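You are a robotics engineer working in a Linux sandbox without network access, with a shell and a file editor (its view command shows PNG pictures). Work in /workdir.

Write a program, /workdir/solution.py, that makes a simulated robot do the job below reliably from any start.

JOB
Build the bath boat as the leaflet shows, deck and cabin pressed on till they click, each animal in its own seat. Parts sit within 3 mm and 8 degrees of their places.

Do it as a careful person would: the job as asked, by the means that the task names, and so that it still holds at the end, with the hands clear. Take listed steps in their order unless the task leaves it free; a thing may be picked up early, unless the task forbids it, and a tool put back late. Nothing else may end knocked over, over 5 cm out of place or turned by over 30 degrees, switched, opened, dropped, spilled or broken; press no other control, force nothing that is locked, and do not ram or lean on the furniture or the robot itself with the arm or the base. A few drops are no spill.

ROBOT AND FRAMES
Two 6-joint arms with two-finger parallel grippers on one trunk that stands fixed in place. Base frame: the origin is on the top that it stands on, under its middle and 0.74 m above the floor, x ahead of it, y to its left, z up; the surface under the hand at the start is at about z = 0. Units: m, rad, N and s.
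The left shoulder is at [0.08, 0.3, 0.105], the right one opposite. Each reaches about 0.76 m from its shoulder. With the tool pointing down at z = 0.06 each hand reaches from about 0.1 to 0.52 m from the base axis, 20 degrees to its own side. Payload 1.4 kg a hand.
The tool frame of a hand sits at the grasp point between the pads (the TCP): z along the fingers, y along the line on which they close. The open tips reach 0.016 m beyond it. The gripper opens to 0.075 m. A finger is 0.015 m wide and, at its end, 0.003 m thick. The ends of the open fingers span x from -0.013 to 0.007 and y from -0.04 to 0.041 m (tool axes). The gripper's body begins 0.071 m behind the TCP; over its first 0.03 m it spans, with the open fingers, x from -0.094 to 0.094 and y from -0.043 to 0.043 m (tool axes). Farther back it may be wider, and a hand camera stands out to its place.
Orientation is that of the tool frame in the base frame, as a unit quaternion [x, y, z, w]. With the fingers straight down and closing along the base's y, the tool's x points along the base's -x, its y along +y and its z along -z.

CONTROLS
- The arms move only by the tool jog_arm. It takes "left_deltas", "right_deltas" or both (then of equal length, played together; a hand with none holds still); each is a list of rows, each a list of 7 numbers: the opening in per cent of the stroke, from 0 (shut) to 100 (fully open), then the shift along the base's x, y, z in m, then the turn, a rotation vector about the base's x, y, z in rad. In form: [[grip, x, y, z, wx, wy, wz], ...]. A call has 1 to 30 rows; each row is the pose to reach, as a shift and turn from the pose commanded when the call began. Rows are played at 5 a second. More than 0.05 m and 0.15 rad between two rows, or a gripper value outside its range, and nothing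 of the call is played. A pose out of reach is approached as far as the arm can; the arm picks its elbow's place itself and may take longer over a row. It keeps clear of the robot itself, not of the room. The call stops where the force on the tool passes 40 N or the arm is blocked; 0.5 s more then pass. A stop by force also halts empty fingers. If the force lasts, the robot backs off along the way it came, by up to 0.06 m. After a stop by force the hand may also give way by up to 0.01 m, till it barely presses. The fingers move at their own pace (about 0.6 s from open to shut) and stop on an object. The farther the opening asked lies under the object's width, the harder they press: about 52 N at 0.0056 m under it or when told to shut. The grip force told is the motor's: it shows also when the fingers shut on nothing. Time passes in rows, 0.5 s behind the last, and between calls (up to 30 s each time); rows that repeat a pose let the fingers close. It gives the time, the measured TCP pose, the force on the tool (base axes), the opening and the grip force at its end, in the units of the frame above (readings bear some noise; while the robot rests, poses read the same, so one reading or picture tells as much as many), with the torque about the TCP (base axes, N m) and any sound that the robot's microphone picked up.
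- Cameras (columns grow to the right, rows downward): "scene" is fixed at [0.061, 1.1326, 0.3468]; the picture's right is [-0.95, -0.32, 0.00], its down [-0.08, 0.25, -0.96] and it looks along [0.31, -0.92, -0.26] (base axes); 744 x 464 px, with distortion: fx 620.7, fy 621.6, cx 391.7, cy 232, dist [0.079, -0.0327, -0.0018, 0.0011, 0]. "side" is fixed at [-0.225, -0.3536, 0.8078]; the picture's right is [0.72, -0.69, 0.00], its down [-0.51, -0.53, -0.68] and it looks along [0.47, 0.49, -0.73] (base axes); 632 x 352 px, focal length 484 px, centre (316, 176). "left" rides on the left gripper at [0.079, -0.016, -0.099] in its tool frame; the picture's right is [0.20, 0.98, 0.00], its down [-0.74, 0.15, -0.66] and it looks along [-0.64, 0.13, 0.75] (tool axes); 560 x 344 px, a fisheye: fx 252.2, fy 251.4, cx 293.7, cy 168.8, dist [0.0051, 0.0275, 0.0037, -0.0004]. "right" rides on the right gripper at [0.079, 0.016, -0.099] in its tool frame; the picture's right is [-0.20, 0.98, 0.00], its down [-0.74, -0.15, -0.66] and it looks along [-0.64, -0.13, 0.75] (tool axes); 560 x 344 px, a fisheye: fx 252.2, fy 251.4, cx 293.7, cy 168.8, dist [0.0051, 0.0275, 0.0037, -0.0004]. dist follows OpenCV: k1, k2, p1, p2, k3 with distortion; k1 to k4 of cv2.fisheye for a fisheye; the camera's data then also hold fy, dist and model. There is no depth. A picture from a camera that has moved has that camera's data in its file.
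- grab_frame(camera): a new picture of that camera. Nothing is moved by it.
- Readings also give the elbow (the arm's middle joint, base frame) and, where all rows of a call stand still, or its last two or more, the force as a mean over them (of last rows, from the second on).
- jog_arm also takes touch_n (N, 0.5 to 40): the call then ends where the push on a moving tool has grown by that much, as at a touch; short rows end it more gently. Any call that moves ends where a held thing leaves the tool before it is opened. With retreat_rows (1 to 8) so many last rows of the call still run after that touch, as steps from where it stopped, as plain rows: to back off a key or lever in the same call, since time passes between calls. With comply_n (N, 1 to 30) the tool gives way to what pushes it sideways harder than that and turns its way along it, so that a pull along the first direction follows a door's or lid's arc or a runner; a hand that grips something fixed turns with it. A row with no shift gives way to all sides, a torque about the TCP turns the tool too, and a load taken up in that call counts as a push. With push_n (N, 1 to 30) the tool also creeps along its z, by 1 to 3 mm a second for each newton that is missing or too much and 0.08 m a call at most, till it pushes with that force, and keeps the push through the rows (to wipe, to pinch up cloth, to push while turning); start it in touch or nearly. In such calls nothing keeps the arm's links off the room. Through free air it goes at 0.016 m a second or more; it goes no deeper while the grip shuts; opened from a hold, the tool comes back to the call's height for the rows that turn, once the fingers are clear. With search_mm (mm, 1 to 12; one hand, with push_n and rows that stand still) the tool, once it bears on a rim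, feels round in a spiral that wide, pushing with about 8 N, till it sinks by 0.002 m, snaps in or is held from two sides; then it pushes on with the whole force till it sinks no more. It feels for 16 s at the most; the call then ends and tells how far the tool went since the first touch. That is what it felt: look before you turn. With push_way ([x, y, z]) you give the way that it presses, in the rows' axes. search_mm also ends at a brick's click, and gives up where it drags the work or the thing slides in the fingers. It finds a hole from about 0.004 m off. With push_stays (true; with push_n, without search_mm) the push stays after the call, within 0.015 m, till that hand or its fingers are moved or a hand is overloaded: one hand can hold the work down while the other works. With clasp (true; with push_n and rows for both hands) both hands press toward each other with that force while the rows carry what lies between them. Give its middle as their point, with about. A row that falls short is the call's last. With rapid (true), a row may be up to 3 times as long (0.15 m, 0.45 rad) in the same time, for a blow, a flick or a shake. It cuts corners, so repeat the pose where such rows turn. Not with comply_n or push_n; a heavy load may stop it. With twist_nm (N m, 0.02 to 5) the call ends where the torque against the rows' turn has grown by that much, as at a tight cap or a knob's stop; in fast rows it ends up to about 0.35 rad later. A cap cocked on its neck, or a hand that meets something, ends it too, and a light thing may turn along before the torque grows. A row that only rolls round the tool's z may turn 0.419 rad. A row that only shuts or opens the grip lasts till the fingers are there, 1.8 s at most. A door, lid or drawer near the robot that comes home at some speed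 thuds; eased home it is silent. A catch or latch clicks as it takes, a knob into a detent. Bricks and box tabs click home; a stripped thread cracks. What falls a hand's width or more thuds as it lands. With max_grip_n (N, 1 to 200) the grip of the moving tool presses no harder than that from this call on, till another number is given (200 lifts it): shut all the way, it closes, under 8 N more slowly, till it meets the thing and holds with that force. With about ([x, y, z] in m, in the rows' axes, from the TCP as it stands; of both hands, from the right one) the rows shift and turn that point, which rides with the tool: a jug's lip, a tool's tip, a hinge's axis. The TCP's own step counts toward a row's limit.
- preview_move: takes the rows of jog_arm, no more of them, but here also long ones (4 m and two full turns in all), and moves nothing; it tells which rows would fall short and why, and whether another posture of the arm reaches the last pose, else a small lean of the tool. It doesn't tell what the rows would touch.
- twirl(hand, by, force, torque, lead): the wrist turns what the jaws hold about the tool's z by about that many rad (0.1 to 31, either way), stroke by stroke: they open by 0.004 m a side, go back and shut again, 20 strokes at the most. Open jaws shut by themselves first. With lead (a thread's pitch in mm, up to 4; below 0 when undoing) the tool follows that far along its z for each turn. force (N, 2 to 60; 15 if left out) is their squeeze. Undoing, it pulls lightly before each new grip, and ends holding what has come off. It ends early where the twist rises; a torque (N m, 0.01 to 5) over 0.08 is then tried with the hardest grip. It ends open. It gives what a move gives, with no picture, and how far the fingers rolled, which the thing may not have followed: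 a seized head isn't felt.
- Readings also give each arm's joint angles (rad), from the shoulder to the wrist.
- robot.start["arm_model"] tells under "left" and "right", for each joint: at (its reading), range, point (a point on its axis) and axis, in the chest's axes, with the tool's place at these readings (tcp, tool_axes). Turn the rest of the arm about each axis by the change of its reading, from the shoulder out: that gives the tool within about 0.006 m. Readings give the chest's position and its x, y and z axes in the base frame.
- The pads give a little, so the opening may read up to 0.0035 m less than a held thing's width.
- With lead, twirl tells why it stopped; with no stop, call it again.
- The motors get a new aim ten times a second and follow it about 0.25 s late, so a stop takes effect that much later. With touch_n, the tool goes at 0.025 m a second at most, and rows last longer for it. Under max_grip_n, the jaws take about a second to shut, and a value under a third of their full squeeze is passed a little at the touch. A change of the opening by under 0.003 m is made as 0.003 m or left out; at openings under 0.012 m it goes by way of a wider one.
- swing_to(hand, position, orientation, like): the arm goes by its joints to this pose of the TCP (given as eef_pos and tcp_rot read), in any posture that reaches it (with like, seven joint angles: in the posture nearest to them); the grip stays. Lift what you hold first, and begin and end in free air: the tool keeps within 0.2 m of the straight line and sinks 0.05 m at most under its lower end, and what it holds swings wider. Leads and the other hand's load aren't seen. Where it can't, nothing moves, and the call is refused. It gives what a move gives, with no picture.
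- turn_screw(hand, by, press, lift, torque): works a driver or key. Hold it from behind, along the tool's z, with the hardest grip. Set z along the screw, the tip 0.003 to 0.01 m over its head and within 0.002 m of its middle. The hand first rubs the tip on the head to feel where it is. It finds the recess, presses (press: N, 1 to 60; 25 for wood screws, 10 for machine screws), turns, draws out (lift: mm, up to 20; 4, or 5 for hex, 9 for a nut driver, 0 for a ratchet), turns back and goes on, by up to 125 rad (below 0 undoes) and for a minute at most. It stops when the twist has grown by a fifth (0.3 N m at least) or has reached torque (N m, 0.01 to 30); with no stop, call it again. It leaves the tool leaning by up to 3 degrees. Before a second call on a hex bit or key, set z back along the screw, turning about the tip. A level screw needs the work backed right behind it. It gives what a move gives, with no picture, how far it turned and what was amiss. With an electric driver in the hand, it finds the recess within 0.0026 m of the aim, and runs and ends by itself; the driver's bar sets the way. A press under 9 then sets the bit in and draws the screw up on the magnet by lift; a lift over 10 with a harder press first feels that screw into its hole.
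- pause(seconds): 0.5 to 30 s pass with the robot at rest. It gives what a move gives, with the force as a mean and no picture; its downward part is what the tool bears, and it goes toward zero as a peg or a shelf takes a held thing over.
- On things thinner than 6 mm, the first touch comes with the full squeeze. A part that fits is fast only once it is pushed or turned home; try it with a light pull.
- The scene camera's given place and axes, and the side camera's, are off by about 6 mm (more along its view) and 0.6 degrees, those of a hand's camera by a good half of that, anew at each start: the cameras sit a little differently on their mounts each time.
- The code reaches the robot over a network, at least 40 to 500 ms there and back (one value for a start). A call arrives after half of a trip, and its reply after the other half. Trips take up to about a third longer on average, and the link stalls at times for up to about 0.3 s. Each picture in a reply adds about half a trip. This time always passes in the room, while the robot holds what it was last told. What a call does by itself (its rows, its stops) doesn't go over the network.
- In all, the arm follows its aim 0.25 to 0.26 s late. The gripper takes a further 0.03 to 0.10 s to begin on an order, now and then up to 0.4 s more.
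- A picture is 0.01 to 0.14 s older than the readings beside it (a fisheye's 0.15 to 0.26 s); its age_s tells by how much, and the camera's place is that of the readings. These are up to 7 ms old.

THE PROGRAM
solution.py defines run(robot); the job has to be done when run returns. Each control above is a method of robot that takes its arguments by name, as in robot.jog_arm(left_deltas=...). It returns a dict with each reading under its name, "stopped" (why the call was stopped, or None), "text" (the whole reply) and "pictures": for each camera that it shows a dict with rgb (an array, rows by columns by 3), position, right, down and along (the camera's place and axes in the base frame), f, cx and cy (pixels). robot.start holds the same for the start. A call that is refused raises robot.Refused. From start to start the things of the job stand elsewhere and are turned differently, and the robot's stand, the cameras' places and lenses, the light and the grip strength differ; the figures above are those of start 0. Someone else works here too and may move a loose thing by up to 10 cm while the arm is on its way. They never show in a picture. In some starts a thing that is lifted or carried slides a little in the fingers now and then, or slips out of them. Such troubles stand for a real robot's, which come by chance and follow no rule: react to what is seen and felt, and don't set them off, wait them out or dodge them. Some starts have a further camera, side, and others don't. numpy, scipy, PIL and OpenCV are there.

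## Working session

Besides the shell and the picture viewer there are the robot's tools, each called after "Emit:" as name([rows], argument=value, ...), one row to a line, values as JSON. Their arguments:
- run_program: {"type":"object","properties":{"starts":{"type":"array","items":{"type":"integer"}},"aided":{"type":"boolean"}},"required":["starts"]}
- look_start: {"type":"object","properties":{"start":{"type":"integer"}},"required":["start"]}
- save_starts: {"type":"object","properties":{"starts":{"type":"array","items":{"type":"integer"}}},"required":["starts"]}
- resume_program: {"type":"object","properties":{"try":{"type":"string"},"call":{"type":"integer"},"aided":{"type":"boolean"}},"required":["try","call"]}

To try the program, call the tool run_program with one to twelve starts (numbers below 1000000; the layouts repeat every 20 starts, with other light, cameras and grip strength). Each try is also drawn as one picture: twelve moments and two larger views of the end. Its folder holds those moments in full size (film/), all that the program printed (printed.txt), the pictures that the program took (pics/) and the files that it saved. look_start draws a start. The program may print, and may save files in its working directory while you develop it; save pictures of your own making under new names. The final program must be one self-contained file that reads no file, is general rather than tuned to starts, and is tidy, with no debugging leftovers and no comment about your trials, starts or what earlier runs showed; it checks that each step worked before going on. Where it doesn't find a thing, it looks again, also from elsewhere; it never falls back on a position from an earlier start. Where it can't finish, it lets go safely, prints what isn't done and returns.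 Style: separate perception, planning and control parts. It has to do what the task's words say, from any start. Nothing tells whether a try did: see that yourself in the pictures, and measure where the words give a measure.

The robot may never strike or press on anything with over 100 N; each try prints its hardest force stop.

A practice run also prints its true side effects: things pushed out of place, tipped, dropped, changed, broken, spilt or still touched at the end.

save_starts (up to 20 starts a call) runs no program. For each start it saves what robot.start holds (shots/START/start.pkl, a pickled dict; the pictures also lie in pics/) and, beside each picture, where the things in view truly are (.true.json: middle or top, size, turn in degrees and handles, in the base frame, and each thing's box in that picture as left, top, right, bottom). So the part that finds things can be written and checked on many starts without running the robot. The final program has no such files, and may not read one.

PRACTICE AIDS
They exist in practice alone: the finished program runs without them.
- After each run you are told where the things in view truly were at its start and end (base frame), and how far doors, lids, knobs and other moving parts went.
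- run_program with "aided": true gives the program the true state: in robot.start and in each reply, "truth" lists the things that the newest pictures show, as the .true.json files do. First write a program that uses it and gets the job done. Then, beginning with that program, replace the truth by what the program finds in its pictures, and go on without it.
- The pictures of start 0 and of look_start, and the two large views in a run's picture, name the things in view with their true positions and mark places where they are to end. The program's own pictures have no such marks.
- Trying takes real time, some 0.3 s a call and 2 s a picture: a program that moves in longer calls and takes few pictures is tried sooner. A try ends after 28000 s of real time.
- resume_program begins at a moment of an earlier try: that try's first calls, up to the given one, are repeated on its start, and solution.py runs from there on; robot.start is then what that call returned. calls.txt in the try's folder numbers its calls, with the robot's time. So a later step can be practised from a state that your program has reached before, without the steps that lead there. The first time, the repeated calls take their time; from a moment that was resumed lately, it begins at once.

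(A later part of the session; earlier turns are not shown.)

```bash
cd /workdir/dev; python3 build.py final && python3 lint.py; awk 'length>120{print FILENAME": "FNR": "length}' ../solution.py | head; sed -n 175,205p ../src/34_fit.py; cat ../src/60_job.py
```

```text
3409 lines
[]
        pixels = np.mgrid[low[0]:high[0]:stride, low[1]:high[1]:stride].reshape(2, -1).T
        pixels = pixels[self.view.shows(pixels)]
        _, paint, owner = cast_scene([(self.mesh, self.frame)] + self.others, self.view.pose[:3, 3],
                                     self.view.rays(pixels) @ self.view.pose[:3, :3].T)
        return self.view.gains(paint[owner == 0], pixels[owner == 0]).sum() * stride ** 2

    def evidence(self, prior):
        """The log likelihood, but for a constant, of what was seen under another prior."""
        information, pull = self.measurement()
        mixed = np.eye(6) + information @ prior
        return (pull @ prior @ np.linalg.solve(mixed, pull) - np.linalg.slogdet(mixed)[1]) / 2

    def measurement(self, wary=False):
        """Information and pull, no surer than the models are exact.

        A far thing that was sought over a wide range may be a chance likeness: a wary measurement leaves room for that.
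        """
        floor = spread(0.12, 0.15 * MM / self.mesh.radius / DEG + 0.04)
        if self.mesh is LEAFLET.mesh:
            floor = spread(25, 4)
        elif self.mesh.mirrors:
            floor = 9 * floor + 6 * np.linalg.inv(self.information + np.linalg.inv(spread(5, 10)))
        if wary and self.off > 3 and self.scale * MM < 0.8:
            floor = floor + self.prior / (4 * self.shown + 0.01)
        trust = np.clip((self.support - 0.2) / 0.25, 0.2, 1) ** 2 / max(self.surprise / 10, 1)
        damping = trust * np.linalg.inv(np.eye(6) + self.information @ floor)
        return damping @ self.information, damping @ self.pull

# ======================================================================================
# The job
# ======================================================================================


class Builder:
    """Goes through the leaflet's steps, and takes up again whatever goes wrong."""

    PATIENCE = 24  # how many setbacks one step may have
    SUSPICION = 6  # after so many, a part may not lie as believed

    def __init__(self, robot):
        self.worker = Worker(robot)
        self.world, self.driver = self.worker.world, self.worker.driver
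        self.hull = self.world.parts["hull"]
        self.done, self.cleared = set(), set()
        self.setbacks = dict.fromkeys(self.world.parts.values(), 0)
        self.hop, self.streak = None, 0  # the hop under way, and the setbacks since one went well

    @property
    def undone(self):
        return [part for part in self.world.parts.values() if part not in self.done]

    def build(self):
        while self.undone and self.setbacks[part := self.undone[0]] < self.PATIENCE:
            with self._working_on(part):
                self._advance(part)
                self.streak = 0
            with self._working_on(part):
                self._inspect()

    def clear_hands(self):
        for arm in self.world.arms.values():
            self._wind_up(arm)

    @contextlib.contextmanager
    def _working_on(self, part):
        """Recover from what goes wrong meanwhile, and count it against a step."""
        self.hop = None
        try:
            yield
        except MISHAPS as mishap:
            print(f"At the {part.name}: {mishap}.")
            note("mishap", "" if isinstance(mishap, Setback) else __import__("traceback").format_exc())
            self._recover()
            self._count_setback(part, getattr(mishap, "gravity", 1))

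    def _count_setback(self, part, gravity):
        if part.loose and self.setbacks[part] % self.SUSPICION + gravity >= self.SUSPICION:
            self._seek_anew(part)
        self.setbacks[part] += gravity
        self.streak += max(gravity, 1)

    def _seek_anew(self, part):
        part.lose()
        self.worker.scout.renew(part.frame[:3, 3])

    def _advance(self, part):
        """Make one hop that serves a step."""
        self.worker.survey(self.world.parts.values())
        self._find([self.hull] + [part] * (not part.seated))
        if part.seated:
            return self._verify(part)
        self.hop = hop = next(filter(None, self._options(part)), None)
        note("==", part.name, hop and hop.part.name, hop and hop_text(self.world, hop.part, hop))
        if hop is None and part is self.hull and not part.held:
            return self.done.add(part)
        if hop is None:
            self.worker.examine([part])
            raise Setback("no grasp is in reach", 3)
        if not hop.part.held:
            if hop.site is not None:
                self.worker.check_site(hop)
            self.worker.pick(hop)
        if hop.site is None:
            Seating(self.worker, hop).carry_out()
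            return self._verify(part, self.worker.look(hop.arm))
        self.worker.put_down(hop)
        self.setbacks[part] += 0.5
        if part is self.hull:
            self.done.add(part)
        elif hop.part is not part:
            self.cleared.add(hop.part)

    def _options(self, part):
        """Plan hops for a step, the best first: with its own part, or with one that is, or will be, in the way."""
        world, others = self.world, [other for other in self.undone if other is not part]
        held = [other for other in others if other.held]
        open_hull = not world.parts["deck"].seated
        listing = open_hull and not standing(self.hull.frame)
        if part is self.hull or self.hull.held:
            yield plan_berth(world, self.hull)
        elif held:
            yield plan_clearing(world, held[0])
        elif part.held:
            plans = (plan_clearing, plan_hop) if listing or self.streak >= 3 else (plan_hop, plan_clearing)
            yield from (plan(world, part) for plan in plans)
        else:
            if listing:
                yield plan_berth(world, self.hull)
            movable = [other for other in others if other.loose and other not in self.cleared]
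            yield from (plan_clearing(world, other) for other in others
                        if other.perched or other in movable and boxed_in(world, other))
            yield plan_hop(world, part)
            yield from (plan_clearing(world, other) for other in hindrances(world, part) if other in movable)
            if open_hull:
                yield plan_berth(world, self.hull)

    def _find(self, parts):
        for _ in range(2):
            self.worker.survey(parts)
            lost = [part for part in parts if not part.found]
            if not lost:
                return
            for part in lost:
                part.stray = 2.0
            self.worker.scout.renew()
        raise Setback(f"the {lost[0].name} isn't to be seen", 6)

    def _verify(self, part, look=None):
        """See that a part that has been let go sits as it should; a figure, from two sides."""
        views_due = 1 + part.design.figure
        for attempt in range(4):
            seen = look is not None and part in look.fits
            views_due -= seen
            note("seated", seen, show6(seat_error(self.world, part)))
            if seen and views_due <= 0 and sits_well(self.world, part):
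                axes = lever(seat_of(self.world, part)[:3, :3].T, np.zeros(3))[:5]
                part.constrain(part.parent, axes, -seat_error(self.world, part)[:5], [0.7 * MM] * 3 + [0.7 * DEG] * 2)
                return self.done.add(part)
            if attempt < 3:
                part.loosen(spread(0.5, (1, 1, 4)) if seen and views_due > 0 else spread(1.5, 3))
                look = self.worker.examine([part])
        self._undo(part, seen)
        raise Setback(f"the {part.name} doesn't sit right", 0)

    def _inspect(self):
        """Look again at parts that pictures have spoken against, and at all of them in the end."""
        suspects = [part for part in self.world.parts.values() if part in self.done and part.seated
                    and part.parent is not self.hull and not part.design.clicks
                    and (part.denials > 1 or not self.undone)]
        for part in suspects:
            part.loosen(spread(1, 2))
            part.denials = min(part.denials, 1)
        for _ in range(3 * bool(suspects)):
            self.worker.examine(suspects)
        for part in suspects:
            note("inspect", part.name, part.denials, show6(seat_error(self.world, part)))
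            if part in self.done and (part.denials > 2 or not sits_well(self.world, part, 1.2)):
                print(f"The {part.name} has left its seat.")
                self._undo(part, seen=part.denials <= 2)

    def _undo(self, part, seen):
        """Take a part, and all on it, for loose again."""
        for other in self.world.parts.values():
            if other.parent is part:
                self._undo(other, seen)
        self.done.discard(part)
        self.setbacks[part] += 2
        part.hand_to(None, 0)
        if not seen:
            self._seek_anew(part)

    def _recover(self):
        """Bring the hands into the open, with what they still hold."""
        if self.hop is not None:
            hop, grasps = self.hop, grasps_of(self.hop.part.design)
            gaps = np.minimum(*(grasps.gaps_from(grasps.tools[k]) for k in (hop.pick, hop.place)))
            hop.part.dislike[hop.arm.side] += 0.1 + 0.4 * np.exp(-gaps / 0.4)
        for arm in self.world.arms.values():
            with contextlib.suppress(*MISHAPS):
                self.driver.relax(arm)
            if arm.held and arm.width < arm.grip - 3 * MM:
                self._seek_anew(arm.held)
                arm.held = None
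            with contextlib.suppress(*MISHAPS):
                self.worker.withdraw(arm)
        if self.hull.touched:
            self.hull.lay(2, 2)

    def _wind_up(self, arm):
        """Put down what a hand still holds, at worst where it came from, and take the hand away."""
        for attempt in range(3):
            try:
                if part := arm.held:
                    hop = plan_clearing(self.world, part) if attempt < 2 else None
                    self.worker.put_down(hop or Hop(part, arm, 0, 0, part.taken_from, 0))
                return self.worker.park(arm, self.world.other(arm).links)
            except MISHAPS:
                self._recover()


def run(robot):
    builder = Builder(robot)
    try:
        builder.build()
    finally:
        builder.clear_hands()
    if builder.undone:
        print("Not done: " + ", ".join(part.name for part in builder.undone))
    else:
        print("The boat is built.")
```

```bash
cd /workdir; cp solution.py final_067.py; cp -r src src_067; md5sum solution.py
```

```text
122fede832f7e92758511d6f00ed87b0  solution.py
```

Emit:
run_program(starts=[335,336,337,338,339])

```text
start 335: the program ran to its end; ended at 1308 s after 621 calls; force stops 0; side effects: none; picture: runs/067_start335/film.png
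truly, at the start (base frame, m): boat hull middle [0.236, 0.209, 0.02], turned -100.0 degrees; ballast weight middle [0.326, -0.224, 0.008], turned 139.0 degrees; paddle wheel middle [0.094, 0.127, 0.022], turned 31.0 degrees; wheel hood middle [0.406, -0.042, 0.008], turned -97.0 degrees; cabin roof middle [0.232, 0.541, 0.012], turned 49.0 degrees; boat funnel middle [0.338, 0.188, 0.017], turned -129.0 degrees; boat funnel middle [0.449, 0.223, 0.017], turned 97.0 degrees; flag mast middle [0.371, -0.345, 0.034], turned -11.0 degrees; toy lifebuoy middle [0.118, 0.454, 0.005], turned 115.0 degrees; toy lion middle [0.242, -0.158, 0.026], turned 98.0 degrees; toy giraffe middle [0.204, 0.016, 0.035], turned 124.0 degrees; toy fox middle [0.103, -0.061, 0.027], turned -67.0 degrees; boat deck middle [0.484, 0.513, 0.013], turned -172.0 degrees; boat cabin middle [0.526, -0.265, 0.017], turned 40.0 degrees; boat leaflet middle [0.618, 0.114, 0.133], turned -89.0 degrees
truly, at the end (base frame, m): boat hull middle [0.324, 0.349, 0.02], turned 134.0 degrees; ballast weight middle [0.316, 0.357, 0.012], turned -45.0 degrees; paddle wheel middle [0.399, 0.273, 0.03], turned -46.0 degrees; wheel hood middle [0.399, 0.274, 0.053], turned -45.0 degrees; cabin roof middle [0.35, 0.322, 0.085], turned -45.0 degrees; boat funnel middle [0.335, 0.338, 0.102], turned -92.0 degrees; boat funnel middle [0.366, 0.307, 0.102], turned 111.0 degrees; flag mast middle [0.356, 0.317, 0.119], turned 135.0 degrees; toy lifebuoy middle [0.249, 0.424, 0.05], turned 45.0 degrees; toy lion middle [0.279, 0.394, 0.071], turned 135.0 degrees; toy giraffe middle [0.292, 0.351, 0.08], turned 134.0 degrees; toy fox middle [0.322, 0.382, 0.072], turned 131.0 degrees; boat deck middle [0.324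, 0.349, 0.048], turned 135.0 degrees; boat cabin middle [0.351, 0.322, 0.062], turned 135.0 degrees
At the ballast: the ballast has slipped out.
At the mast: the mast has slipped out.
At the fox: the fox doesn't sit right.
The boat is built.

start 336: the program ran to its end; ended at 971 s after 500 calls; force stops 0; side effects: none; picture: runs/067_start336/film.png
truly, at the start (base frame, m): boat hull middle [0.287, 0.316, 0.02], turned 129.0 degrees; ballast weight middle [0.215, 0.167, 0.008], turned 166.0 degrees; paddle wheel middle [0.505, 0.381, 0.022], turned -24.0 degrees; wheel hood middle [0.146, -0.149, 0.008], turned -58.0 degrees; cabin roof middle [0.663, 0.585, 0.012], turned 95.0 degrees; boat funnel middle [0.238, -0.015, 0.017], turned -32.0 degrees; boat funnel middle [0.348, -0.283, 0.017], turned -27.0 degrees; flag mast middle [0.036, -0.094, 0.034], turned 33.0 degrees; toy lifebuoy middle [0.573, 0.332, 0.005], turned 13.0 degrees; toy lion middle [0.43, 0.052, 0.026], turned 106.0 degrees; toy giraffe middle [0.314, 0.053, 0.035], turned 58.0 degrees; toy fox middle [0.162, 0.231, 0.027], turned 142.0 degrees; boat deck middle [0.589, 0.186, 0.013], turned -140.0 degrees; boat cabin middle [0.334, -0.086, 0.017], turned 152.0 degrees; boat leaflet middle [0.597, -0.046, 0.133], turned -135.0 degrees
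truly, at the end (base frame, m): boat hull middle [0.355, 0.319, 0.02], turned 120.0 degrees; paddle wheel middle [0.408, 0.225, 0.03], turned -60.0 degrees; wheel hood middle [0.409, 0.225, 0.053], turned 120.0 degrees; cabin roof middle [0.374, 0.286, 0.085], turned 120.0 degrees; boat funnel middle [0.363, 0.304, 0.102], turned -11.0 degrees; boat funnel middle [0.385, 0.266, 0.102], turned 106.0 degrees; flag mast middle [0.378, 0.278, 0.119], turned 120.0 degrees; toy lifebuoy middle [0.302, 0.412, 0.05], turned 135.0 degrees; toy lion middle [0.324, 0.374, 0.071], turned 120.0 degrees; toy giraffe middle [0.325, 0.33, 0.08], turned 118.0 degrees; toy fox middle [0.362, 0.351, 0.072], turned 117.0 degrees; boat deck middle [0.356, 0.318, 0.048], turned 120.0 degrees; boat cabin middle [0.374, 0.285, 0.062], turned 120.0 degrees
The boat is built.

start 337: the program ran to its end; ended at 1256 s after 516 calls; force stops 0; side effects: none; picture: runs/067_start337/film.png
truly, at the start (base frame, m): boat hull middle [0.429, 0.123, 0.02], turned -135.0 degrees; ballast weight middle [0.105, -0.195, 0.008], turned -145.0 degrees; paddle wheel middle [0.456, -0.011, 0.022], turned 92.0 degrees; wheel hood middle [0.271, 0.131, 0.008], turned 168.0 degrees; cabin roof middle [0.567, 0.309, 0.012], turned 52.0 degrees; boat funnel middle [0.211, -0.145, 0.017], turned 64.0 degrees; boat funnel middle [0.263, -0.166, 0.017], turned 89.0 degrees; flag mast middle [0.417, 0.231, 0.034], turned -63.0 degrees; toy lifebuoy middle [0.378, 0.31, 0.005], turned -131.0 degrees; toy lion middle [0.066, -0.074, 0.026], turned 134.0 degrees; toy giraffe middle [0.161, -0.084, 0.035], turned 44.0 degrees; toy fox middle [0.408, -0.095, 0.027], turned -78.0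 degrees; boat deck middle [0.658, 0.17, 0.013], turned -133.0 degrees; boat cabin middle [0.343, -0.138, 0.017], turned 62.0 degrees; boat leaflet middle [0.612, -0.106, 0.133], turned -135.0 degrees
truly, at the end (base frame, m): boat hull middle [0.224, 0.037, 0.02], turned -22.0 degrees; ballast weight middle [0.234, 0.034, 0.012], turned -22.0 degrees; paddle wheel middle [0.125, 0.077, 0.03], turned 158.0 degrees; wheel hood middle [0.125, 0.08, 0.053], turned 158.0 degrees; cabin roof middle [0.188, 0.052, 0.085], turned -23.0 degrees; boat funnel middle [0.208, 0.043, 0.102], turned 76.0 degrees; boat funnel middle [0.168, 0.06, 0.102], turned 130.0 degrees; flag mast middle [0.181, 0.055, 0.119], turned -23.0 degrees; toy lifebuoy middle [0.323, -0.004, 0.05], turned -128.0 degrees; toy lion middle [0.283, 0.013, 0.071], turned -23.0 degrees; toy giraffe middle [0.254, 0.048, 0.08], turned -23.0 degrees; toy fox middle [0.238, 0.008, 0.072], turned -25.0 degrees; boat deck middle [0.224, 0.038, 0.048], turned -23.0 degrees; boat cabin middle [0.189, 0.052, 0.062], turned 157.0 degrees
At the cabin: the cabin isn't seen where it was.
At the fore funnel: the left arm finds no way.
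The boat is built.

start 338: the program ran to its end; ended at 1000 s after 499 calls; force stops 0; side effects: none; picture: runs/067_start338/film.png
truly, at the start (base frame, m): boat hull middle [0.318, 0.15, 0.02], turned -91.0 degrees; ballast weight middle [0.301, -0.037, 0.008], turned 45.0 degrees; paddle wheel middle [0.146, 0.153, 0.022], turned -24.0 degrees; wheel hood middle [0.256, -0.267, 0.008], turned -89.0 degrees; cabin roof middle [0.323, 0.626, 0.012], turned 154.0 degrees; boat funnel middle [0.43, 0.096, 0.017], turned 149.0 degrees; boat funnel middle [0.189, 0.046, 0.017], turned -128.0 degrees; flag mast middle [0.423, -0.018, 0.034], turned -107.0 degrees; toy lifebuoy middle [0.146, 0.581, 0.005], turned 36.0 degrees; toy lion middle [0.474, 0.201, 0.026], turned -146.0 degrees; toy giraffe middle [0.153, -0.134, 0.035], turned 144.0 degrees; toy fox middle [0.106, -0.035, 0.027], turned -49.0 degrees; boat deck middle [0.349, 0.44, 0.013], turned -24.0 degrees; boat cabin middle [0.42, -0.19, 0.017], turned -48.0 degrees; boat leaflet middle [0.61, 0.125, 0.133], turned -91.0 degrees
truly, at the end (base frame, m): boat hull middle [0.33, 0.151, 0.02], turned 76.0 degrees; ballast weight middle [0.333, 0.161, 0.012], turned 76.0 degrees; paddle wheel middle [0.304, 0.047, 0.03], turned 77.0 degrees; wheel hood middle [0.304, 0.047, 0.053], turned -104.0 degrees; cabin roof middle [0.321, 0.114, 0.085], turned 76.0 degrees; boat funnel middle [0.325, 0.135, 0.102], turned 174.0 degrees; boat funnel middle [0.315, 0.092, 0.102], turned -104.0 degrees; flag mast middle [0.318, 0.106, 0.119], turned 75.0 degrees; toy lifebuoy middle [0.356, 0.254, 0.05], turned -44.0 degrees; toy lion middle [0.345, 0.212, 0.071], turned 76.0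 degrees; toy giraffe middle [0.315, 0.179, 0.08], turned 76.0 degrees; toy fox middle [0.357, 0.169, 0.072], turned 76.0 degrees; boat deck middle [0.33, 0.15, 0.048], turned 76.0 degrees; boat cabin middle [0.321, 0.114, 0.062], turned 76.0 degrees
At the wheel: the wheel isn't seen where it was.
The boat is built.

start 339: the program ran to its end; ended at 1010 s after 526 calls; force stops 0; side effects: none; picture: runs/067_start339/film.png
truly, at the start (base frame, m): boat hull middle [0.371, 0.185, 0.02], turned -90.0 degrees; ballast weight middle [0.429, -0.202, 0.008], turned 45.0 degrees; paddle wheel middle [0.211, 0.255, 0.022], turned 73.0 degrees; wheel hood middle [0.212, -0.205, 0.008], turned 144.0 degrees; cabin roof middle [0.309, 0.428, 0.012], turned -30.0 degrees; boat funnel middle [0.228, 0.192, 0.017], turned 52.0 degrees; boat funnel middle [0.522, -0.107, 0.017], turned -35.0 degrees; flag mast middle [0.481, -0.05, 0.034], turned -58.0 degrees; toy lifebuoy middle [0.242, 0.517, 0.005], turned 71.0 degrees; toy lion middle [0.579, -0.139, 0.026], turned -97.0 degrees; toy giraffe middle [0.51, 0.006, 0.035], turned -17.0 degrees; toy fox middle [0.355, 0.011, 0.027], turned -49.0 degrees; boat deck middle [0.486, 0.381, 0.013], turned -90.0 degrees; boat cabin middle [0.222, 0.076, 0.017], turned 105.0 degrees; boat leaflet middle [0.651, 0.188, 0.133], turned -89.0 degrees
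truly, at the end (base frame, m): boat hull middle [0.275, -0.068, 0.02], turned 1.0 degrees; ballast weight middle [0.285, -0.067, 0.012], turned 1.0 degrees; paddle wheel middle [0.168, -0.069, 0.03], turned 1.0 degrees; wheel hood middle [0.167, -0.07, 0.053], turned -179.0 degrees; cabin roof middle [0.236, -0.069, 0.085], turned -179.0 degrees; boat funnel middle [0.258, -0.068, 0.102], turned 35.0 degrees; boat funnel middle [0.214, -0.069, 0.102], turned -16.0 degrees; flag mast middle [0.228, -0.069, 0.119], turned 1.0 degrees; toy lifebuoy middle [0.381, -0.065, 0.05], turned -29.0 degrees; toy lion middle [0.338, -0.066, 0.071], turned 2.0 degrees; toy giraffe middle [0.299, -0.046, 0.08], turned -3.0 degrees; toy fox middle [0.3, -0.089, 0.072], turned 0.0 degrees; boat deck middle [0.274, -0.068, 0.048], turned 1.0 degrees; boat cabin middle [0.236, -0.068, 0.062], turned 1.0 degrees
At the giraffe: the giraffe doesn't sit right.
The boat is built.
```

```bash
cd /workdir/dev; ls ../runs/067_start335; python3 judge.py <<'E'
335: boat hull middle [0.324, 0.349, 0.02], turned 134.0 degrees; ballast weight middle [0.316, 0.357, 0.012], turned -45.0 degrees; paddle wheel middle [0.399, 0.273, 0.03], turned -46.0 degrees; wheel hood middle [0.399, 0.274, 0.053], turned -45.0 degrees; cabin roof middle [0.35, 0.322, 0.085], turned -45.0 degrees; boat funnel middle [0.335, 0.338, 0.102], turned -92.0 degrees; boat funnel middle [0.366, 0.307, 0.102], turned 111.0 degrees; flag mast middle [0.356, 0.317, 0.119], turned 135.0 degrees; toy lifebuoy middle [0.249, 0.424, 0.05], turned 45.0 degrees; toy lion middle [0.279, 0.394, 0.071], turned 135.0 degrees; toy giraffe middle [0.292, 0.351, 0.08], turned 134.0 degrees; toy fox middle [0.322, 0.382, 0.072], turned 131.0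 degrees; boat deck middle [0.324, 0.349, 0.048], turned 135.0 degrees; boat cabin middle [0.351, 0.322, 0.062], turned 135.0 degrees
336: boat hull middle [0.355, 0.319, 0.02], turned 120.0 degrees; paddle wheel middle [0.408, 0.225, 0.03], turned -60.0 degrees; wheel hood middle [0.409, 0.225, 0.053], turned 120.0 degrees; cabin roof middle [0.374, 0.286, 0.085], turned 120.0 degrees; boat funnel middle [0.363, 0.304, 0.102], turned -11.0 degrees; boat funnel middle [0.385, 0.266, 0.102], turned 106.0 degrees; flag mast middle [0.378, 0.278, 0.119], turned 120.0 degrees; toy lifebuoy middle [0.302, 0.412, 0.05], turned 135.0 degrees; toy lion middle [0.324, 0.374, 0.071], turned 120.0 degrees; toy giraffe middle [0.325, 0.33, 0.08], turned 118.0 degrees; toy fox middle [0.362, 0.351, 0.072], turned 117.0 degrees; boat deck middle [0.356, 0.318, 0.048], turned 120.0 degrees; boat cabin middle [0.374, 0.285, 0.062], turned 120.0 degrees
337: boat hull middle [0.224, 0.037, 0.02], turned -22.0 degrees; ballast weight middle [0.234, 0.034, 0.012], turned -22.0 degrees; paddle wheel middle [0.125, 0.077, 0.03], turned 158.0 degrees; wheel hood middle [0.125, 0.08, 0.053], turned 158.0 degrees; cabin roof middle [0.188, 0.052, 0.085], turned -23.0 degrees; boat funnel middle [0.208, 0.043, 0.102], turned 76.0 degrees; boat funnel middle [0.168, 0.06, 0.102], turned 130.0 degrees; flag mast middle [0.181, 0.055, 0.119], turned -23.0 degrees; toy lifebuoy middle [0.323, -0.004, 0.05], turned -128.0 degrees; toy lion middle [0.283, 0.013, 0.071], turned -23.0 degrees; toy giraffe middle [0.254, 0.048, 0.08], turned -23.0 degrees; toy fox middle [0.238, 0.008, 0.072], turned -25.0 degrees; boat deck middle [0.224, 0.038, 0.048], turned -23.0 degrees; boat cabin middle [0.189, 0.052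, 0.062], turned 157.0 degrees
338: boat hull middle [0.33, 0.151, 0.02], turned 76.0 degrees; ballast weight middle [0.333, 0.161, 0.012], turned 76.0 degrees; paddle wheel middle [0.304, 0.047, 0.03], turned 77.0 degrees; wheel hood middle [0.304, 0.047, 0.053], turned -104.0 degrees; cabin roof middle [0.321, 0.114, 0.085], turned 76.0 degrees; boat funnel middle [0.325, 0.135, 0.102], turned 174.0 degrees; boat funnel middle [0.315, 0.092, 0.102], turned -104.0 degrees; flag mast middle [0.318, 0.106, 0.119], turned 75.0 degrees; toy lifebuoy middle [0.356, 0.254, 0.05], turned -44.0 degrees; toy lion middle [0.345, 0.212, 0.071], turned 76.0 degrees; toy giraffe middle [0.315, 0.179, 0.08], turned 76.0 degrees; toy fox middle [0.357, 0.169, 0.072], turned 76.0 degrees; boat deck middle [0.33, 0.15, 0.048], turned 76.0 degrees; boat cabin middle [0.321, 0.114, 0.062], turned 76.0 degrees
339: boat hull middle [0.275, -0.068, 0.02], turned 1.0 degrees; ballast weight middle [0.285, -0.067, 0.012], turned 1.0 degrees; paddle wheel middle [0.168, -0.069, 0.03], turned 1.0 degrees; wheel hood middle [0.167, -0.07, 0.053], turned -179.0 degrees; cabin roof middle [0.236, -0.069, 0.085], turned -179.0 degrees; boat funnel middle [0.258, -0.068, 0.102], turned 35.0 degrees; boat funnel middle [0.214, -0.069, 0.102], turned -16.0 degrees; flag mast middle [0.228, -0.069, 0.119], turned 1.0 degrees; toy lifebuoy middle [0.381, -0.065, 0.05], turned -29.0 degrees; toy lion middle [0.338, -0.066, 0.071], turned 2.0 degrees; toy giraffe middle [0.299, -0.046, 0.08], turned -3.0 degrees; toy fox middle [0.3, -0.089, 0.072], turned 0.0 degrees; boat deck middle [0.274, -0.068, 0.048], turned 1.0 degrees; boat cabin middle [0.236, -0.068, 0.062], turned 1.0 degrees
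E
```

```text
calls.txt
film
film.png
pics
printed.txt
solution.py
335 n=13 missing set() worst 2.1 mm (wheel hood), 3 deg (toy fox)
336 n=12 missing {'ballast weight'} worst 1.4 mm (wheel hood), 3 deg (toy fox)
337 n=13 missing set() worst 2.9 mm (wheel hood), 3 deg (toy fox)
338 n=13 missing set() worst 1.2 mm (boat funnel), 1 deg (paddle wheel)
339 n=13 missing set() worst 1.2 mm (toy lifebuoy), 4 deg (toy giraffe)
```

View /workdir/runs/067_start337/film.png

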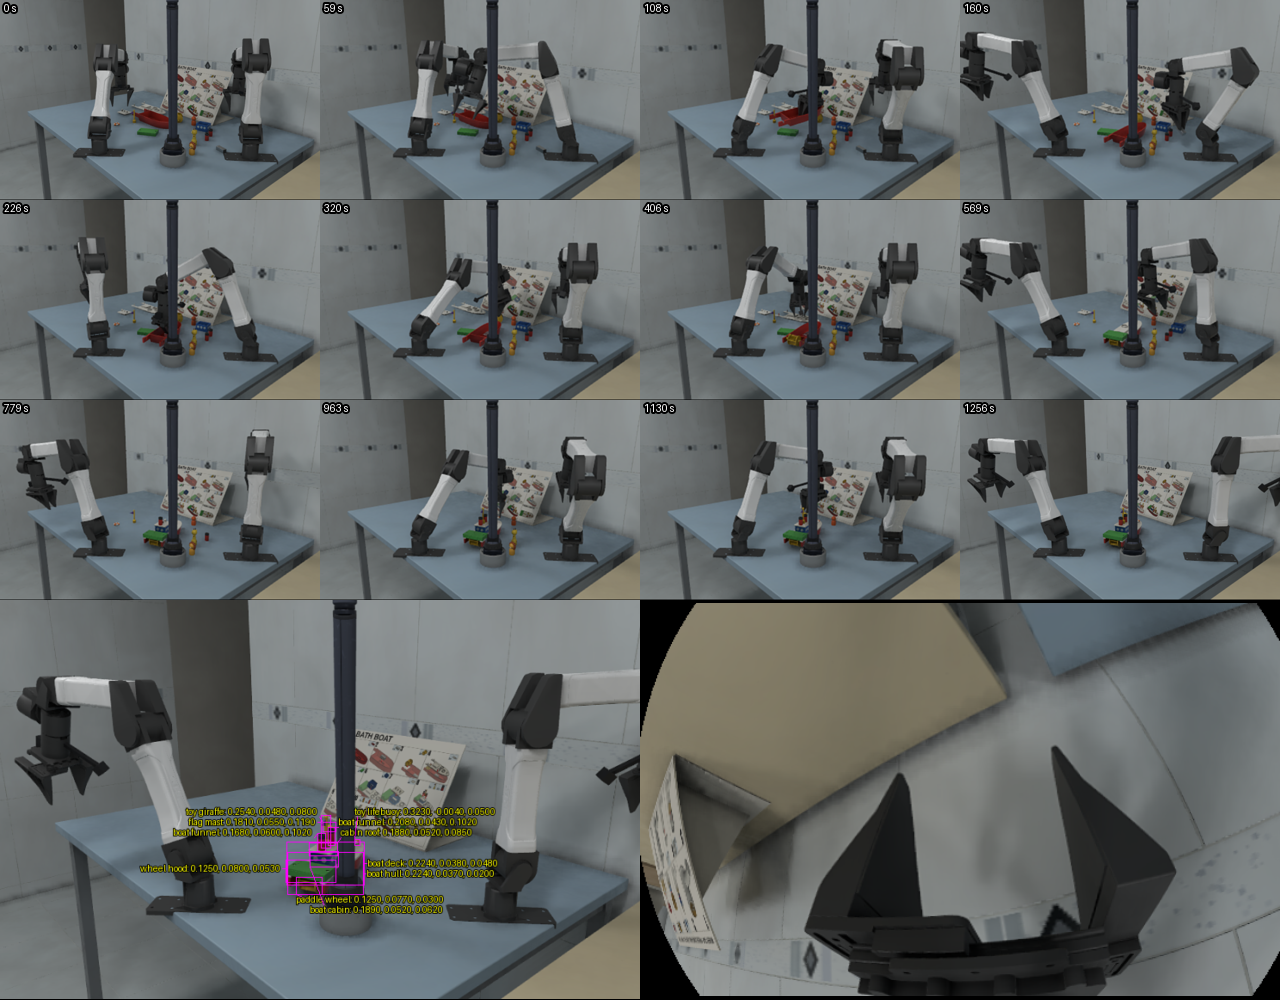

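Emit:
run_program(starts=[340,341,342,343,344,345])

```text
start 340: the program ran to its end; ended at 847 s after 440 calls; force stops 0; side effects: none; picture: runs/068_start340/film.png
truly, at the start (base frame, m): boat hull middle [0.333, 0.373, 0.02], turned 91.0 degrees; ballast weight middle [0.497, 0.14, 0.008], turned 137.0 degrees; paddle wheel middle [0.303, 0.645, 0.022], turned -134.0 degrees; wheel hood middle [0.299, -0.211, 0.008], turned 70.0 degrees; cabin roof middle [0.13, 0.501, 0.012], turned -113.0 degrees; boat funnel middle [0.415, 0.322, 0.017], turned -146.0 degrees; boat funnel middle [0.244, 0.216, 0.017], turned 137.0 degrees; flag mast middle [0.14, 0.248, 0.034], turned 21.0 degrees; toy lifebuoy middle [0.445, 0.228, 0.005], turned 14.0 degrees; toy lion middle [0.367, 0.022, 0.026], turned 24.0 degrees; toy giraffe middle [0.371, 0.17, 0.035], turned -10.0 degrees; toy fox middle [0.434, -0.014, 0.027], turned 153.0 degrees; boat deck middle [0.476, 0.501, 0.013], turned -92.0 degrees; boat cabin middle [0.462, -0.08, 0.017], turned 89.0 degrees; boat leaflet middle [0.66, 0.348, 0.133], turned -90.0 degrees
truly, at the end (base frame, m): boat hull middle [0.23, 0.025, 0.02], turned 62.0 degrees; ballast weight middle [0.235, 0.034, 0.012], turned 62.0 degrees; paddle wheel middle [0.18, -0.07, 0.03], turned 62.0 degrees; wheel hood middle [0.181, -0.07, 0.053], turned -118.0 degrees; cabin roof middle [0.212, -0.009, 0.085], turned 62.0 degrees; boat funnel middle [0.223, 0.01, 0.102], turned 146.0 degrees; boat funnel middle [0.202, -0.028, 0.102], turned 92.0 degrees; flag mast middle [0.208, -0.016, 0.119], turned 60.0 degrees; toy lifebuoy middle [0.28, 0.119, 0.05], turned -12.0 degrees; toy lion middle [0.26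, 0.081, 0.071], turned 62.0 degrees; toy giraffe middle [0.222, 0.056, 0.08], turned 62.0 degrees; toy fox middle [0.261, 0.036, 0.072], turned 61.0 degrees; boat deck middle [0.23, 0.024, 0.048], turned 62.0 degrees; boat cabin middle [0.212, -0.009, 0.062], turned 62.0 degrees
The boat is built.

start 341: the program ran to its end; ended at 1371 s after 546 calls; force stops 0; side effects: none; picture: runs/068_start341/film.png
truly, at the start (base frame, m): boat hull middle [0.331, -0.112, 0.02], turned -45.0 degrees; ballast weight middle [0.529, -0.089, 0.008], turned -106.0 degrees; paddle wheel middle [0.109, -0.049, 0.022], turned -33.0 degrees; wheel hood middle [0.506, -0.292, 0.008], turned 61.0 degrees; cabin roof middle [0.124, -0.171, 0.012], turned 108.0 degrees; boat funnel middle [0.701, -0.123, 0.017], turned -94.0 degrees; boat funnel middle [0.536, -0.205, 0.017], turned 84.0 degrees; flag mast middle [0.243, -0.144, 0.034], turned -120.0 degrees; toy lifebuoy middle [0.194, -0.229, 0.005], turned 129.0 degrees; toy lion middle [0.613, -0.288, 0.026], turned -46.0 degrees; toy giraffe middle [0.428, -0.094, 0.035], turned 112.0 degrees; toy fox middle [0.299, -0.282, 0.027], turned -2.0 degrees; boat deck middle [0.278, 0.119, 0.013], turned -44.0 degrees; boat cabin middle [0.484, -0.434, 0.017], turned -104.0 degrees; boat leaflet middle [0.559, 0.094, 0.133], turned -46.0 degrees
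truly, at the end (base frame, m): boat hull middle [0.349, -0.146, 0.02], turned 137.0 degrees; ballast weight middle [0.341, -0.139, 0.012], turned -43.0 degrees; paddle wheel middle [0.427, -0.219, 0.03], turned -43.0 degrees; wheel hood middle [0.427, -0.22, 0.053], turned 137.0 degrees; cabin roof middle [0.377, -0.172, 0.085], turned 137.0 degrees; boat funnel middle [0.361, -0.158, 0.102], turned -93.0 degrees; boat funnel middle [0.393, -0.188, 0.102], turned 89.0 degrees; flag mast middle [0.382, -0.178, 0.119], turned 136.0 degrees; toy lifebuoy middle [0.271, -0.073, 0.05], turned -164.0 degrees; toy lion middle [0.303, -0.103, 0.071], turned 137.0 degrees; toy giraffe middle [0.317, -0.146, 0.08], turned 138.0 degrees; toy fox middle [0.347, -0.114, 0.072], turned 133.0 degrees; boat deck middle [0.349, -0.146, 0.048], turned 136.0 degrees; boat cabin middle [0.377, -0.173, 0.062], turned -43.0 degrees
The boat is built.

start 342: the program ran to its end; ended at 1451 s after 624 calls; force stops 0; side effects: none; picture: runs/068_start342/film.png
truly, at the start (base frame, m): boat hull middle [0.404, 0.106, 0.02], turned -137.0 degrees; ballast weight middle [0.405, -0.226, 0.008], turned 57.0 degrees; paddle wheel middle [0.553, 0.272, 0.022], turned -70.0 degrees; wheel hood middle [0.167, -0.088, 0.008], turned -40.0 degrees; cabin roof middle [0.336, 0.412, 0.012], turned 22.0 degrees; boat funnel middle [0.263, 0.24, 0.017], turned -4.0 degrees; boat funnel middle [0.33, -0.263, 0.017], turned -159.0 degrees; flag mast middle [0.344, 0.196, 0.034], turned -164.0 degrees; toy lifebuoy middle [0.383, 0.34, 0.005], turned 139.0 degrees; toy lion middle [0.166, 0.098, 0.026], turned -119.0 degrees; toy giraffe middle [0.207, -0.004, 0.035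], turned 135.0 degrees; toy fox middle [0.186, 0.155, 0.027], turned 176.0 degrees; boat deck middle [0.627, 0.15, 0.013], turned -134.0 degrees; boat cabin middle [0.438, -0.062, 0.017], turned 83.0 degrees; boat leaflet middle [0.658, -0.078, 0.133], turned -133.0 degrees
truly, at the end (base frame, m): boat hull middle [0.316, -0.051, 0.02], turned 74.0 degrees; ballast weight middle [0.319, -0.041, 0.012], turned 74.0 degrees; paddle wheel middle [0.287, -0.154, 0.03], turned -105.0 degrees; wheel hood middle [0.287, -0.154, 0.053], turned -106.0 degrees; cabin roof middle [0.305, -0.088, 0.085], turned -106.0 degrees; boat funnel middle [0.311, -0.066, 0.102], turned -65.0 degrees; boat funnel middle [0.3, -0.109, 0.102], turned -125.0 degrees; flag mast middle [0.304, -0.095, 0.119], turned 75.0 degrees; toy lifebuoy middle [0.344, 0.051, 0.05], turned 135.0 degrees; toy lion middle [0.333, 0.01, 0.071], turned 74.0 degrees; toy giraffe middle [0.301, -0.022, 0.08], turned 77.0 degrees; toy fox middle [0.343, -0.034, 0.072], turned 70.0 degrees; boat deck middle [0.316, -0.052, 0.048], turned 74.0 degrees; boat cabin middle [0.305, -0.088, 0.062], turned 74.0 degrees
At the fox: the fox doesn't sit right.
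At the fox: the fox doesn't sit right.
At the fox: the fox lies otherwise than planned for.
The boat is built.

start 343: the program ran to its end; ended at 929 s after 426 calls; force stops 0; side effects: none; picture: runs/068_start343/film.png
truly, at the start (base frame, m): boat hull middle [0.394, 0.159, 0.02], turned -135.0 degrees; ballast weight middle [0.337, -0.009, 0.008], turned 22.0 degrees; paddle wheel middle [0.412, 0.343, 0.022], turned 143.0 degrees; wheel hood middle [0.216, -0.045, 0.008], turned 22.0 degrees; cabin roof middle [0.303, 0.27, 0.012], turned 108.0 degrees; boat funnel middle [0.464, 0.008, 0.017], turned -88.0 degrees; boat funnel middle [0.421, 0.031, 0.017], turned 15.0 degrees; flag mast middle [0.217, 0.111, 0.034], turned -112.0 degrees; toy lifebuoy middle [0.589, 0.392, 0.005], turned -26.0 degrees; toy lion middle [0.029, -0.161, 0.026], turned -112.0 degrees; toy giraffe middle [0.288, -0.158, 0.035], turned -113.0 degrees; toy fox middle [0.23, 0.232, 0.027], turned -176.0 degrees; boat deck middle [0.613, 0.209, 0.013], turned -135.0 degrees; boat cabin middle [0.125, 0.1, 0.017], turned 1.0 degrees; boat leaflet middle [0.601, -0.033, 0.133], turned -135.0 degrees
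truly, at the end (base frame, m): boat hull middle [0.397, 0.155, 0.02], turned -135.0 degrees; ballast weight middle [0.389, 0.147, 0.012], turned 45.0 degrees; paddle wheel middle [0.473, 0.231, 0.03], turned -135.0 degrees; wheel hood middle [0.472, 0.231, 0.053], turned 46.0 degrees; cabin roof middle [0.424, 0.183, 0.085], turned -135.0 degrees; boat funnel middle [0.44, 0.198, 0.102], turned -60.0 degrees; boat funnel middle [0.409, 0.167, 0.102], turned 22.0 degrees; flag mast middle [0.43, 0.189, 0.119], turned -134.0 degrees; toy lifebuoy middle [0.323, 0.08, 0.05], turned -74.0 degrees; toy lion middle [0.353, 0.109, 0.071], turned -135.0 degrees; toy giraffe middle [0.396, 0.123, 0.08], turned -134.0 degrees; toy fox middle [0.365, 0.152, 0.072], turned -134.0 degrees; boat deck middle [0.398, 0.156, 0.048], turned -134.0 degrees; boat cabin middle [0.424, 0.183, 0.062], turned 45.0 degrees
The boat is built.

start 344: the program ran to its end; ended at 1098 s after 536 calls; force stops 0; side effects: none; picture: runs/068_start344/film.png
truly, at the start (base frame, m): boat hull middle [0.377, 0.138, 0.02], turned -131.0 degrees; ballast weight middle [0.254, 0.252, 0.008], turned -139.0 degrees; paddle wheel middle [0.537, 0.391, 0.022], turned -84.0 degrees; wheel hood middle [0.204, 0.028, 0.008], turned 59.0 degrees; cabin roof middle [0.344, 0.403, 0.012], turned 134.0 degrees; boat funnel middle [0.263, 0.189, 0.017], turned 62.0 degrees; boat funnel middle [0.105, -0.124, 0.017], turned 48.0 degrees; flag mast middle [0.447, 0.308, 0.034], turned -141.0 degrees; toy lifebuoy middle [0.37, 0.322, 0.005], turned 106.0 degrees; toy lion middle [0.311, -0.195, 0.026], turned -113.0 degrees; toy giraffe middle [0.087, 0.108, 0.035], turned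 62.0 degrees; toy fox middle [0.257, -0.132, 0.027], turned -19.0 degrees; boat deck middle [0.613, 0.209, 0.013], turned -135.0 degrees; boat cabin middle [0.29, -0.062, 0.017], turned -153.0 degrees; boat leaflet middle [0.612, -0.02, 0.133], turned -135.0 degrees
truly, at the end (base frame, m): boat hull middle [0.364, 0.151, 0.02], turned 91.0 degrees; ballast weight middle [0.365, 0.162, 0.012], turned 91.0 degrees; paddle wheel middle [0.366, 0.044, 0.03], turned 91.0 degrees; wheel hood middle [0.367, 0.044, 0.053], turned 91.0 degrees; cabin roof middle [0.365, 0.113, 0.085], turned 91.0 degrees; boat funnel middle [0.365, 0.09, 0.102], turned 60.0 degrees; boat funnel middle [0.364, 0.134, 0.102], turned 127.0 degrees; flag mast middle [0.365, 0.104, 0.119], turned 90.0 degrees; toy lifebuoy middle [0.362, 0.257, 0.05], turned 76.0 degrees; toy lion middle [0.363, 0.214, 0.071], turned 92.0 degrees; toy giraffe middle [0.343, 0.175, 0.08], turned 91.0 degrees; toy fox middle [0.385, 0.176, 0.072], turned 91.0 degrees; boat deck middle [0.364, 0.15, 0.048], turned 91.0 degrees; boat cabin middle [0.365, 0.112, 0.062], turned 91.0 degrees
At the fox: the fox doesn't sit right.
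The boat is built.

start 345: the program ran to its end; ended at 1057 s after 513 calls; force stops 0; side effects: none; picture: runs/068_start345/film.png
truly, at the start (base frame, m): boat hull middle [0.259, 0.146, 0.02], turned -43.0 degrees; ballast weight middle [0.303, -0.117, 0.008], turned -96.0 degrees; paddle wheel middle [0.267, 0.489, 0.022], turned -116.0 degrees; wheel hood middle [0.173, -0.188, 0.008], turned -44.0 degrees; cabin roof middle [0.505, 0.173, 0.012], turned 121.0 degrees; boat funnel middle [0.389, 0.238, 0.017], turned 62.0 degrees; boat funnel middle [0.226, 0.036, 0.017], turned -17.0 degrees; flag mast middle [0.034, -0.143, 0.034], turned 25.0 degrees; toy lifebuoy middle [0.348, 0.204, 0.005], turned 97.0 degrees; toy lion middle [0.41, 0.187, 0.026], turned 104.0 degrees; toy giraffe middle [0.47, 0.078, 0.035], turned 178.0 degrees; toy fox middle [0.086, -0.024, 0.027], turned 84.0 degrees; boat deck middle [0.589, 0.36, 0.013], turned -16.0 degrees; boat cabin middle [0.174, -0.05, 0.017], turned 11.0 degrees; boat leaflet middle [0.616, -0.026, 0.133], turned -132.0 degrees
truly, at the end (base frame, m): boat hull middle [0.32, 0.351, 0.02], turned -120.0 degrees; ballast weight middle [0.315, 0.343, 0.012], turned 60.0 degrees; paddle wheel middle [0.374, 0.444, 0.03], turned -120.0 degrees; wheel hood middle [0.374, 0.444, 0.053], turned 61.0 degrees; cabin roof middle [0.339, 0.385, 0.085], turned -120.0 degrees; boat funnel middle [0.349, 0.404, 0.102], turned 91.0 degrees; boat funnel middle [0.328, 0.366, 0.102], turned 53.0 degrees; flag mast middle [0.342, 0.392, 0.119], turned -119.0 degrees; toy lifebuoy middle [0.267, 0.259, 0.05], turned 105.0 degrees; toy lion middle [0.289, 0.296, 0.071], turned -120.0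 degrees; toy giraffe middle [0.327, 0.32, 0.08], turned -122.0 degrees; toy fox middle [0.29, 0.34, 0.072], turned -121.0 degrees; boat deck middle [0.32, 0.352, 0.048], turned -120.0 degrees; boat cabin middle [0.339, 0.385, 0.062], turned 60.0 degrees
At the ballast: the ballast isn't seen where it was.
The boat is built.
```

```bash
cd /workdir/dev; python3 judge.py <<'E'
340: boat hull middle [0.23, 0.025, 0.02], turned 62.0 degrees; ballast weight middle [0.235, 0.034, 0.012], turned 62.0 degrees; paddle wheel middle [0.18, -0.07, 0.03], turned 62.0 degrees; wheel hood middle [0.181, -0.07, 0.053], turned -118.0 degrees; cabin roof middle [0.212, -0.009, 0.085], turned 62.0 degrees; boat funnel middle [0.223, 0.01, 0.102], turned 146.0 degrees; boat funnel middle [0.202, -0.028, 0.102], turned 92.0 degrees; flag mast middle [0.208, -0.016, 0.119], turned 60.0 degrees; toy lifebuoy middle [0.28, 0.119, 0.05], turned -12.0 degrees; toy lion middle [0.26, 0.081, 0.071], turned 62.0 degrees; toy giraffe middle [0.222, 0.056, 0.08], turned 62.0 degrees; toy fox middle [0.261, 0.036, 0.072], turned 61.0 degrees; boat deck middle [0.23, 0.024, 0.048], turned 62.0 degrees; boat cabin middle [0.212, -0.009, 0.062], turned 62.0 degrees
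341: boat hull middle [0.349, -0.146, 0.02], turned 137.0 degrees; ballast weight middle [0.341, -0.139, 0.012], turned -43.0 degrees; paddle wheel middle [0.427, -0.219, 0.03], turned -43.0 degrees; wheel hood middle [0.427, -0.22, 0.053], turned 137.0 degrees; cabin roof middle [0.377, -0.172, 0.085], turned 137.0 degrees; boat funnel middle [0.361, -0.158, 0.102], turned -93.0 degrees; boat funnel middle [0.393, -0.188, 0.102], turned 89.0 degrees; flag mast middle [0.382, -0.178, 0.119], turned 136.0 degrees; toy lifebuoy middle [0.271, -0.073, 0.05], turned -164.0 degrees; toy lion middle [0.303, -0.103, 0.071], turned 137.0 degrees; toy giraffe middle [0.317, -0.146, 0.08], turned 138.0 degrees; toy fox middle [0.347, -0.114, 0.072], turned 133.0 degrees; boat deck middle [0.349, -0.146, 0.048], turned 136.0 degrees; boat cabin middle [0.377, -0.173, 0.062], turned -43.0 degrees
342: boat hull middle [0.316, -0.051, 0.02], turned 74.0 degrees; ballast weight middle [0.319, -0.041, 0.012], turned 74.0 degrees; paddle wheel middle [0.287, -0.154, 0.03], turned -105.0 degrees; wheel hood middle [0.287, -0.154, 0.053], turned -106.0 degrees; cabin roof middle [0.305, -0.088, 0.085], turned -106.0 degrees; boat funnel middle [0.311, -0.066, 0.102], turned -65.0 degrees; boat funnel middle [0.3, -0.109, 0.102], turned -125.0 degrees; flag mast middle [0.304, -0.095, 0.119], turned 75.0 degrees; toy lifebuoy middle [0.344, 0.051, 0.05], turned 135.0 degrees; toy lion middle [0.333, 0.01, 0.071], turned 74.0 degrees; toy giraffe middle [0.301, -0.022, 0.08], turned 77.0 degrees; toy fox middle [0.343, -0.034, 0.072], turned 70.0 degrees; boat deck middle [0.316, -0.052, 0.048], turned 74.0 degrees; boat cabin middle [0.305, -0.088, 0.062], turned 74.0 degrees
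343: boat hull middle [0.397, 0.155, 0.02], turned -135.0 degrees; ballast weight middle [0.389, 0.147, 0.012], turned 45.0 degrees; paddle wheel middle [0.473, 0.231, 0.03], turned -135.0 degrees; wheel hood middle [0.472, 0.231, 0.053], turned 46.0 degrees; cabin roof middle [0.424, 0.183, 0.085], turned -135.0 degrees; boat funnel middle [0.44, 0.198, 0.102], turned -60.0 degrees; boat funnel middle [0.409, 0.167, 0.102], turned 22.0 degrees; flag mast middle [0.43, 0.189, 0.119], turned -134.0 degrees; toy lifebuoy middle [0.323, 0.08, 0.05], turned -74.0 degrees; toy lion middle [0.353, 0.109, 0.071], turned -135.0 degrees; toy giraffe middle [0.396, 0.123, 0.08], turned -134.0 degrees; toy fox middle [0.365, 0.152, 0.072], turned -134.0 degrees; boat deck middle [0.398, 0.156, 0.048], turned -134.0 degrees; boat cabin middle [0.424, 0.183, 0.062], turned 45.0 degrees
344: boat hull middle [0.364, 0.151, 0.02], turned 91.0 degrees; ballast weight middle [0.365, 0.162, 0.012], turned 91.0 degrees; paddle wheel middle [0.366, 0.044, 0.03], turned 91.0 degrees; wheel hood middle [0.367, 0.044, 0.053], turned 91.0 degrees; cabin roof middle [0.365, 0.113, 0.085], turned 91.0 degrees; boat funnel middle [0.365, 0.09, 0.102], turned 60.0 degrees; boat funnel middle [0.364, 0.134, 0.102], turned 127.0 degrees; flag mast middle [0.365, 0.104, 0.119], turned 90.0 degrees; toy lifebuoy middle [0.362, 0.257, 0.05], turned 76.0 degrees; toy lion middle [0.363, 0.214, 0.071], turned 92.0 degrees; toy giraffe middle [0.343, 0.175, 0.08], turned 91.0 degrees; toy fox middle [0.385, 0.176, 0.072], turned 91.0 degrees; boat deck middle [0.364, 0.15, 0.048], turned 91.0 degrees; boat cabin middle [0.365, 0.112, 0.062], turned 91.0 degrees
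345: boat hull middle [0.32, 0.351, 0.02], turned -120.0 degrees; ballast weight middle [0.315, 0.343, 0.012], turned 60.0 degrees; paddle wheel middle [0.374, 0.444, 0.03], turned -120.0 degrees; wheel hood middle [0.374, 0.444, 0.053], turned 61.0 degrees; cabin roof middle [0.339, 0.385, 0.085], turned -120.0 degrees; boat funnel middle [0.349, 0.404, 0.102], turned 91.0 degrees; boat funnel middle [0.328, 0.366, 0.102], turned 53.0 degrees; flag mast middle [0.342, 0.392, 0.119], turned -119.0 degrees; toy lifebuoy middle [0.267, 0.259, 0.05], turned 105.0 degrees; toy lion middle [0.289, 0.296, 0.071], turned -120.0 degrees; toy giraffe middle [0.327, 0.32, 0.08], turned -122.0 degrees; toy fox middle [0.29, 0.34, 0.072], turned -121.0 degrees; boat deck middle [0.32, 0.352, 0.048], turned -120.0 degrees; boat cabin middle [0.339, 0.385, 0.062], turned 60.0 degrees
E
for r in ../runs/06[78]_start3*; do echo $r $(grep -ci click $r/calls.txt) $(grep -ci thud $r/calls.txt); done; sed -n 1,5p ../runs/068_start340/calls.txt
```

```text
340 n=13 missing set() worst 1.3 mm (wheel hood), 2 deg (flag mast)
341 n=13 missing set() worst 1.8 mm (toy fox), 4 deg (toy fox)
342 n=13 missing set() worst 1.4 mm (toy lifebuoy), 4 deg (toy fox)
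343 n=13 missing set() worst 1.4 mm (toy lion), 1 deg (wheel hood)
344 n=13 missing set() worst 1.5 mm (ballast weight), 1 deg (flag mast)
345 n=13 missing set() worst 1.4 mm (flag mast), 2 deg (toy giraffe)
../runs/067_start335 0 0
../runs/067_start336 0 0
../runs/067_start337 0 0
../runs/067_start338 0 0
../runs/067_start339 0 0
../runs/068_start340 0 0
../runs/068_start341 0 0
../runs/068_start342 0 0
../runs/068_start343 0 0
../runs/068_start344 0 0
../runs/068_start345 0 0
1 18.2 s jog_arm
2 18.3 s grab_frame
3 27.0 s jog_arm
4 31.4 s jog_arm
5 31.4 s grab_frame
```

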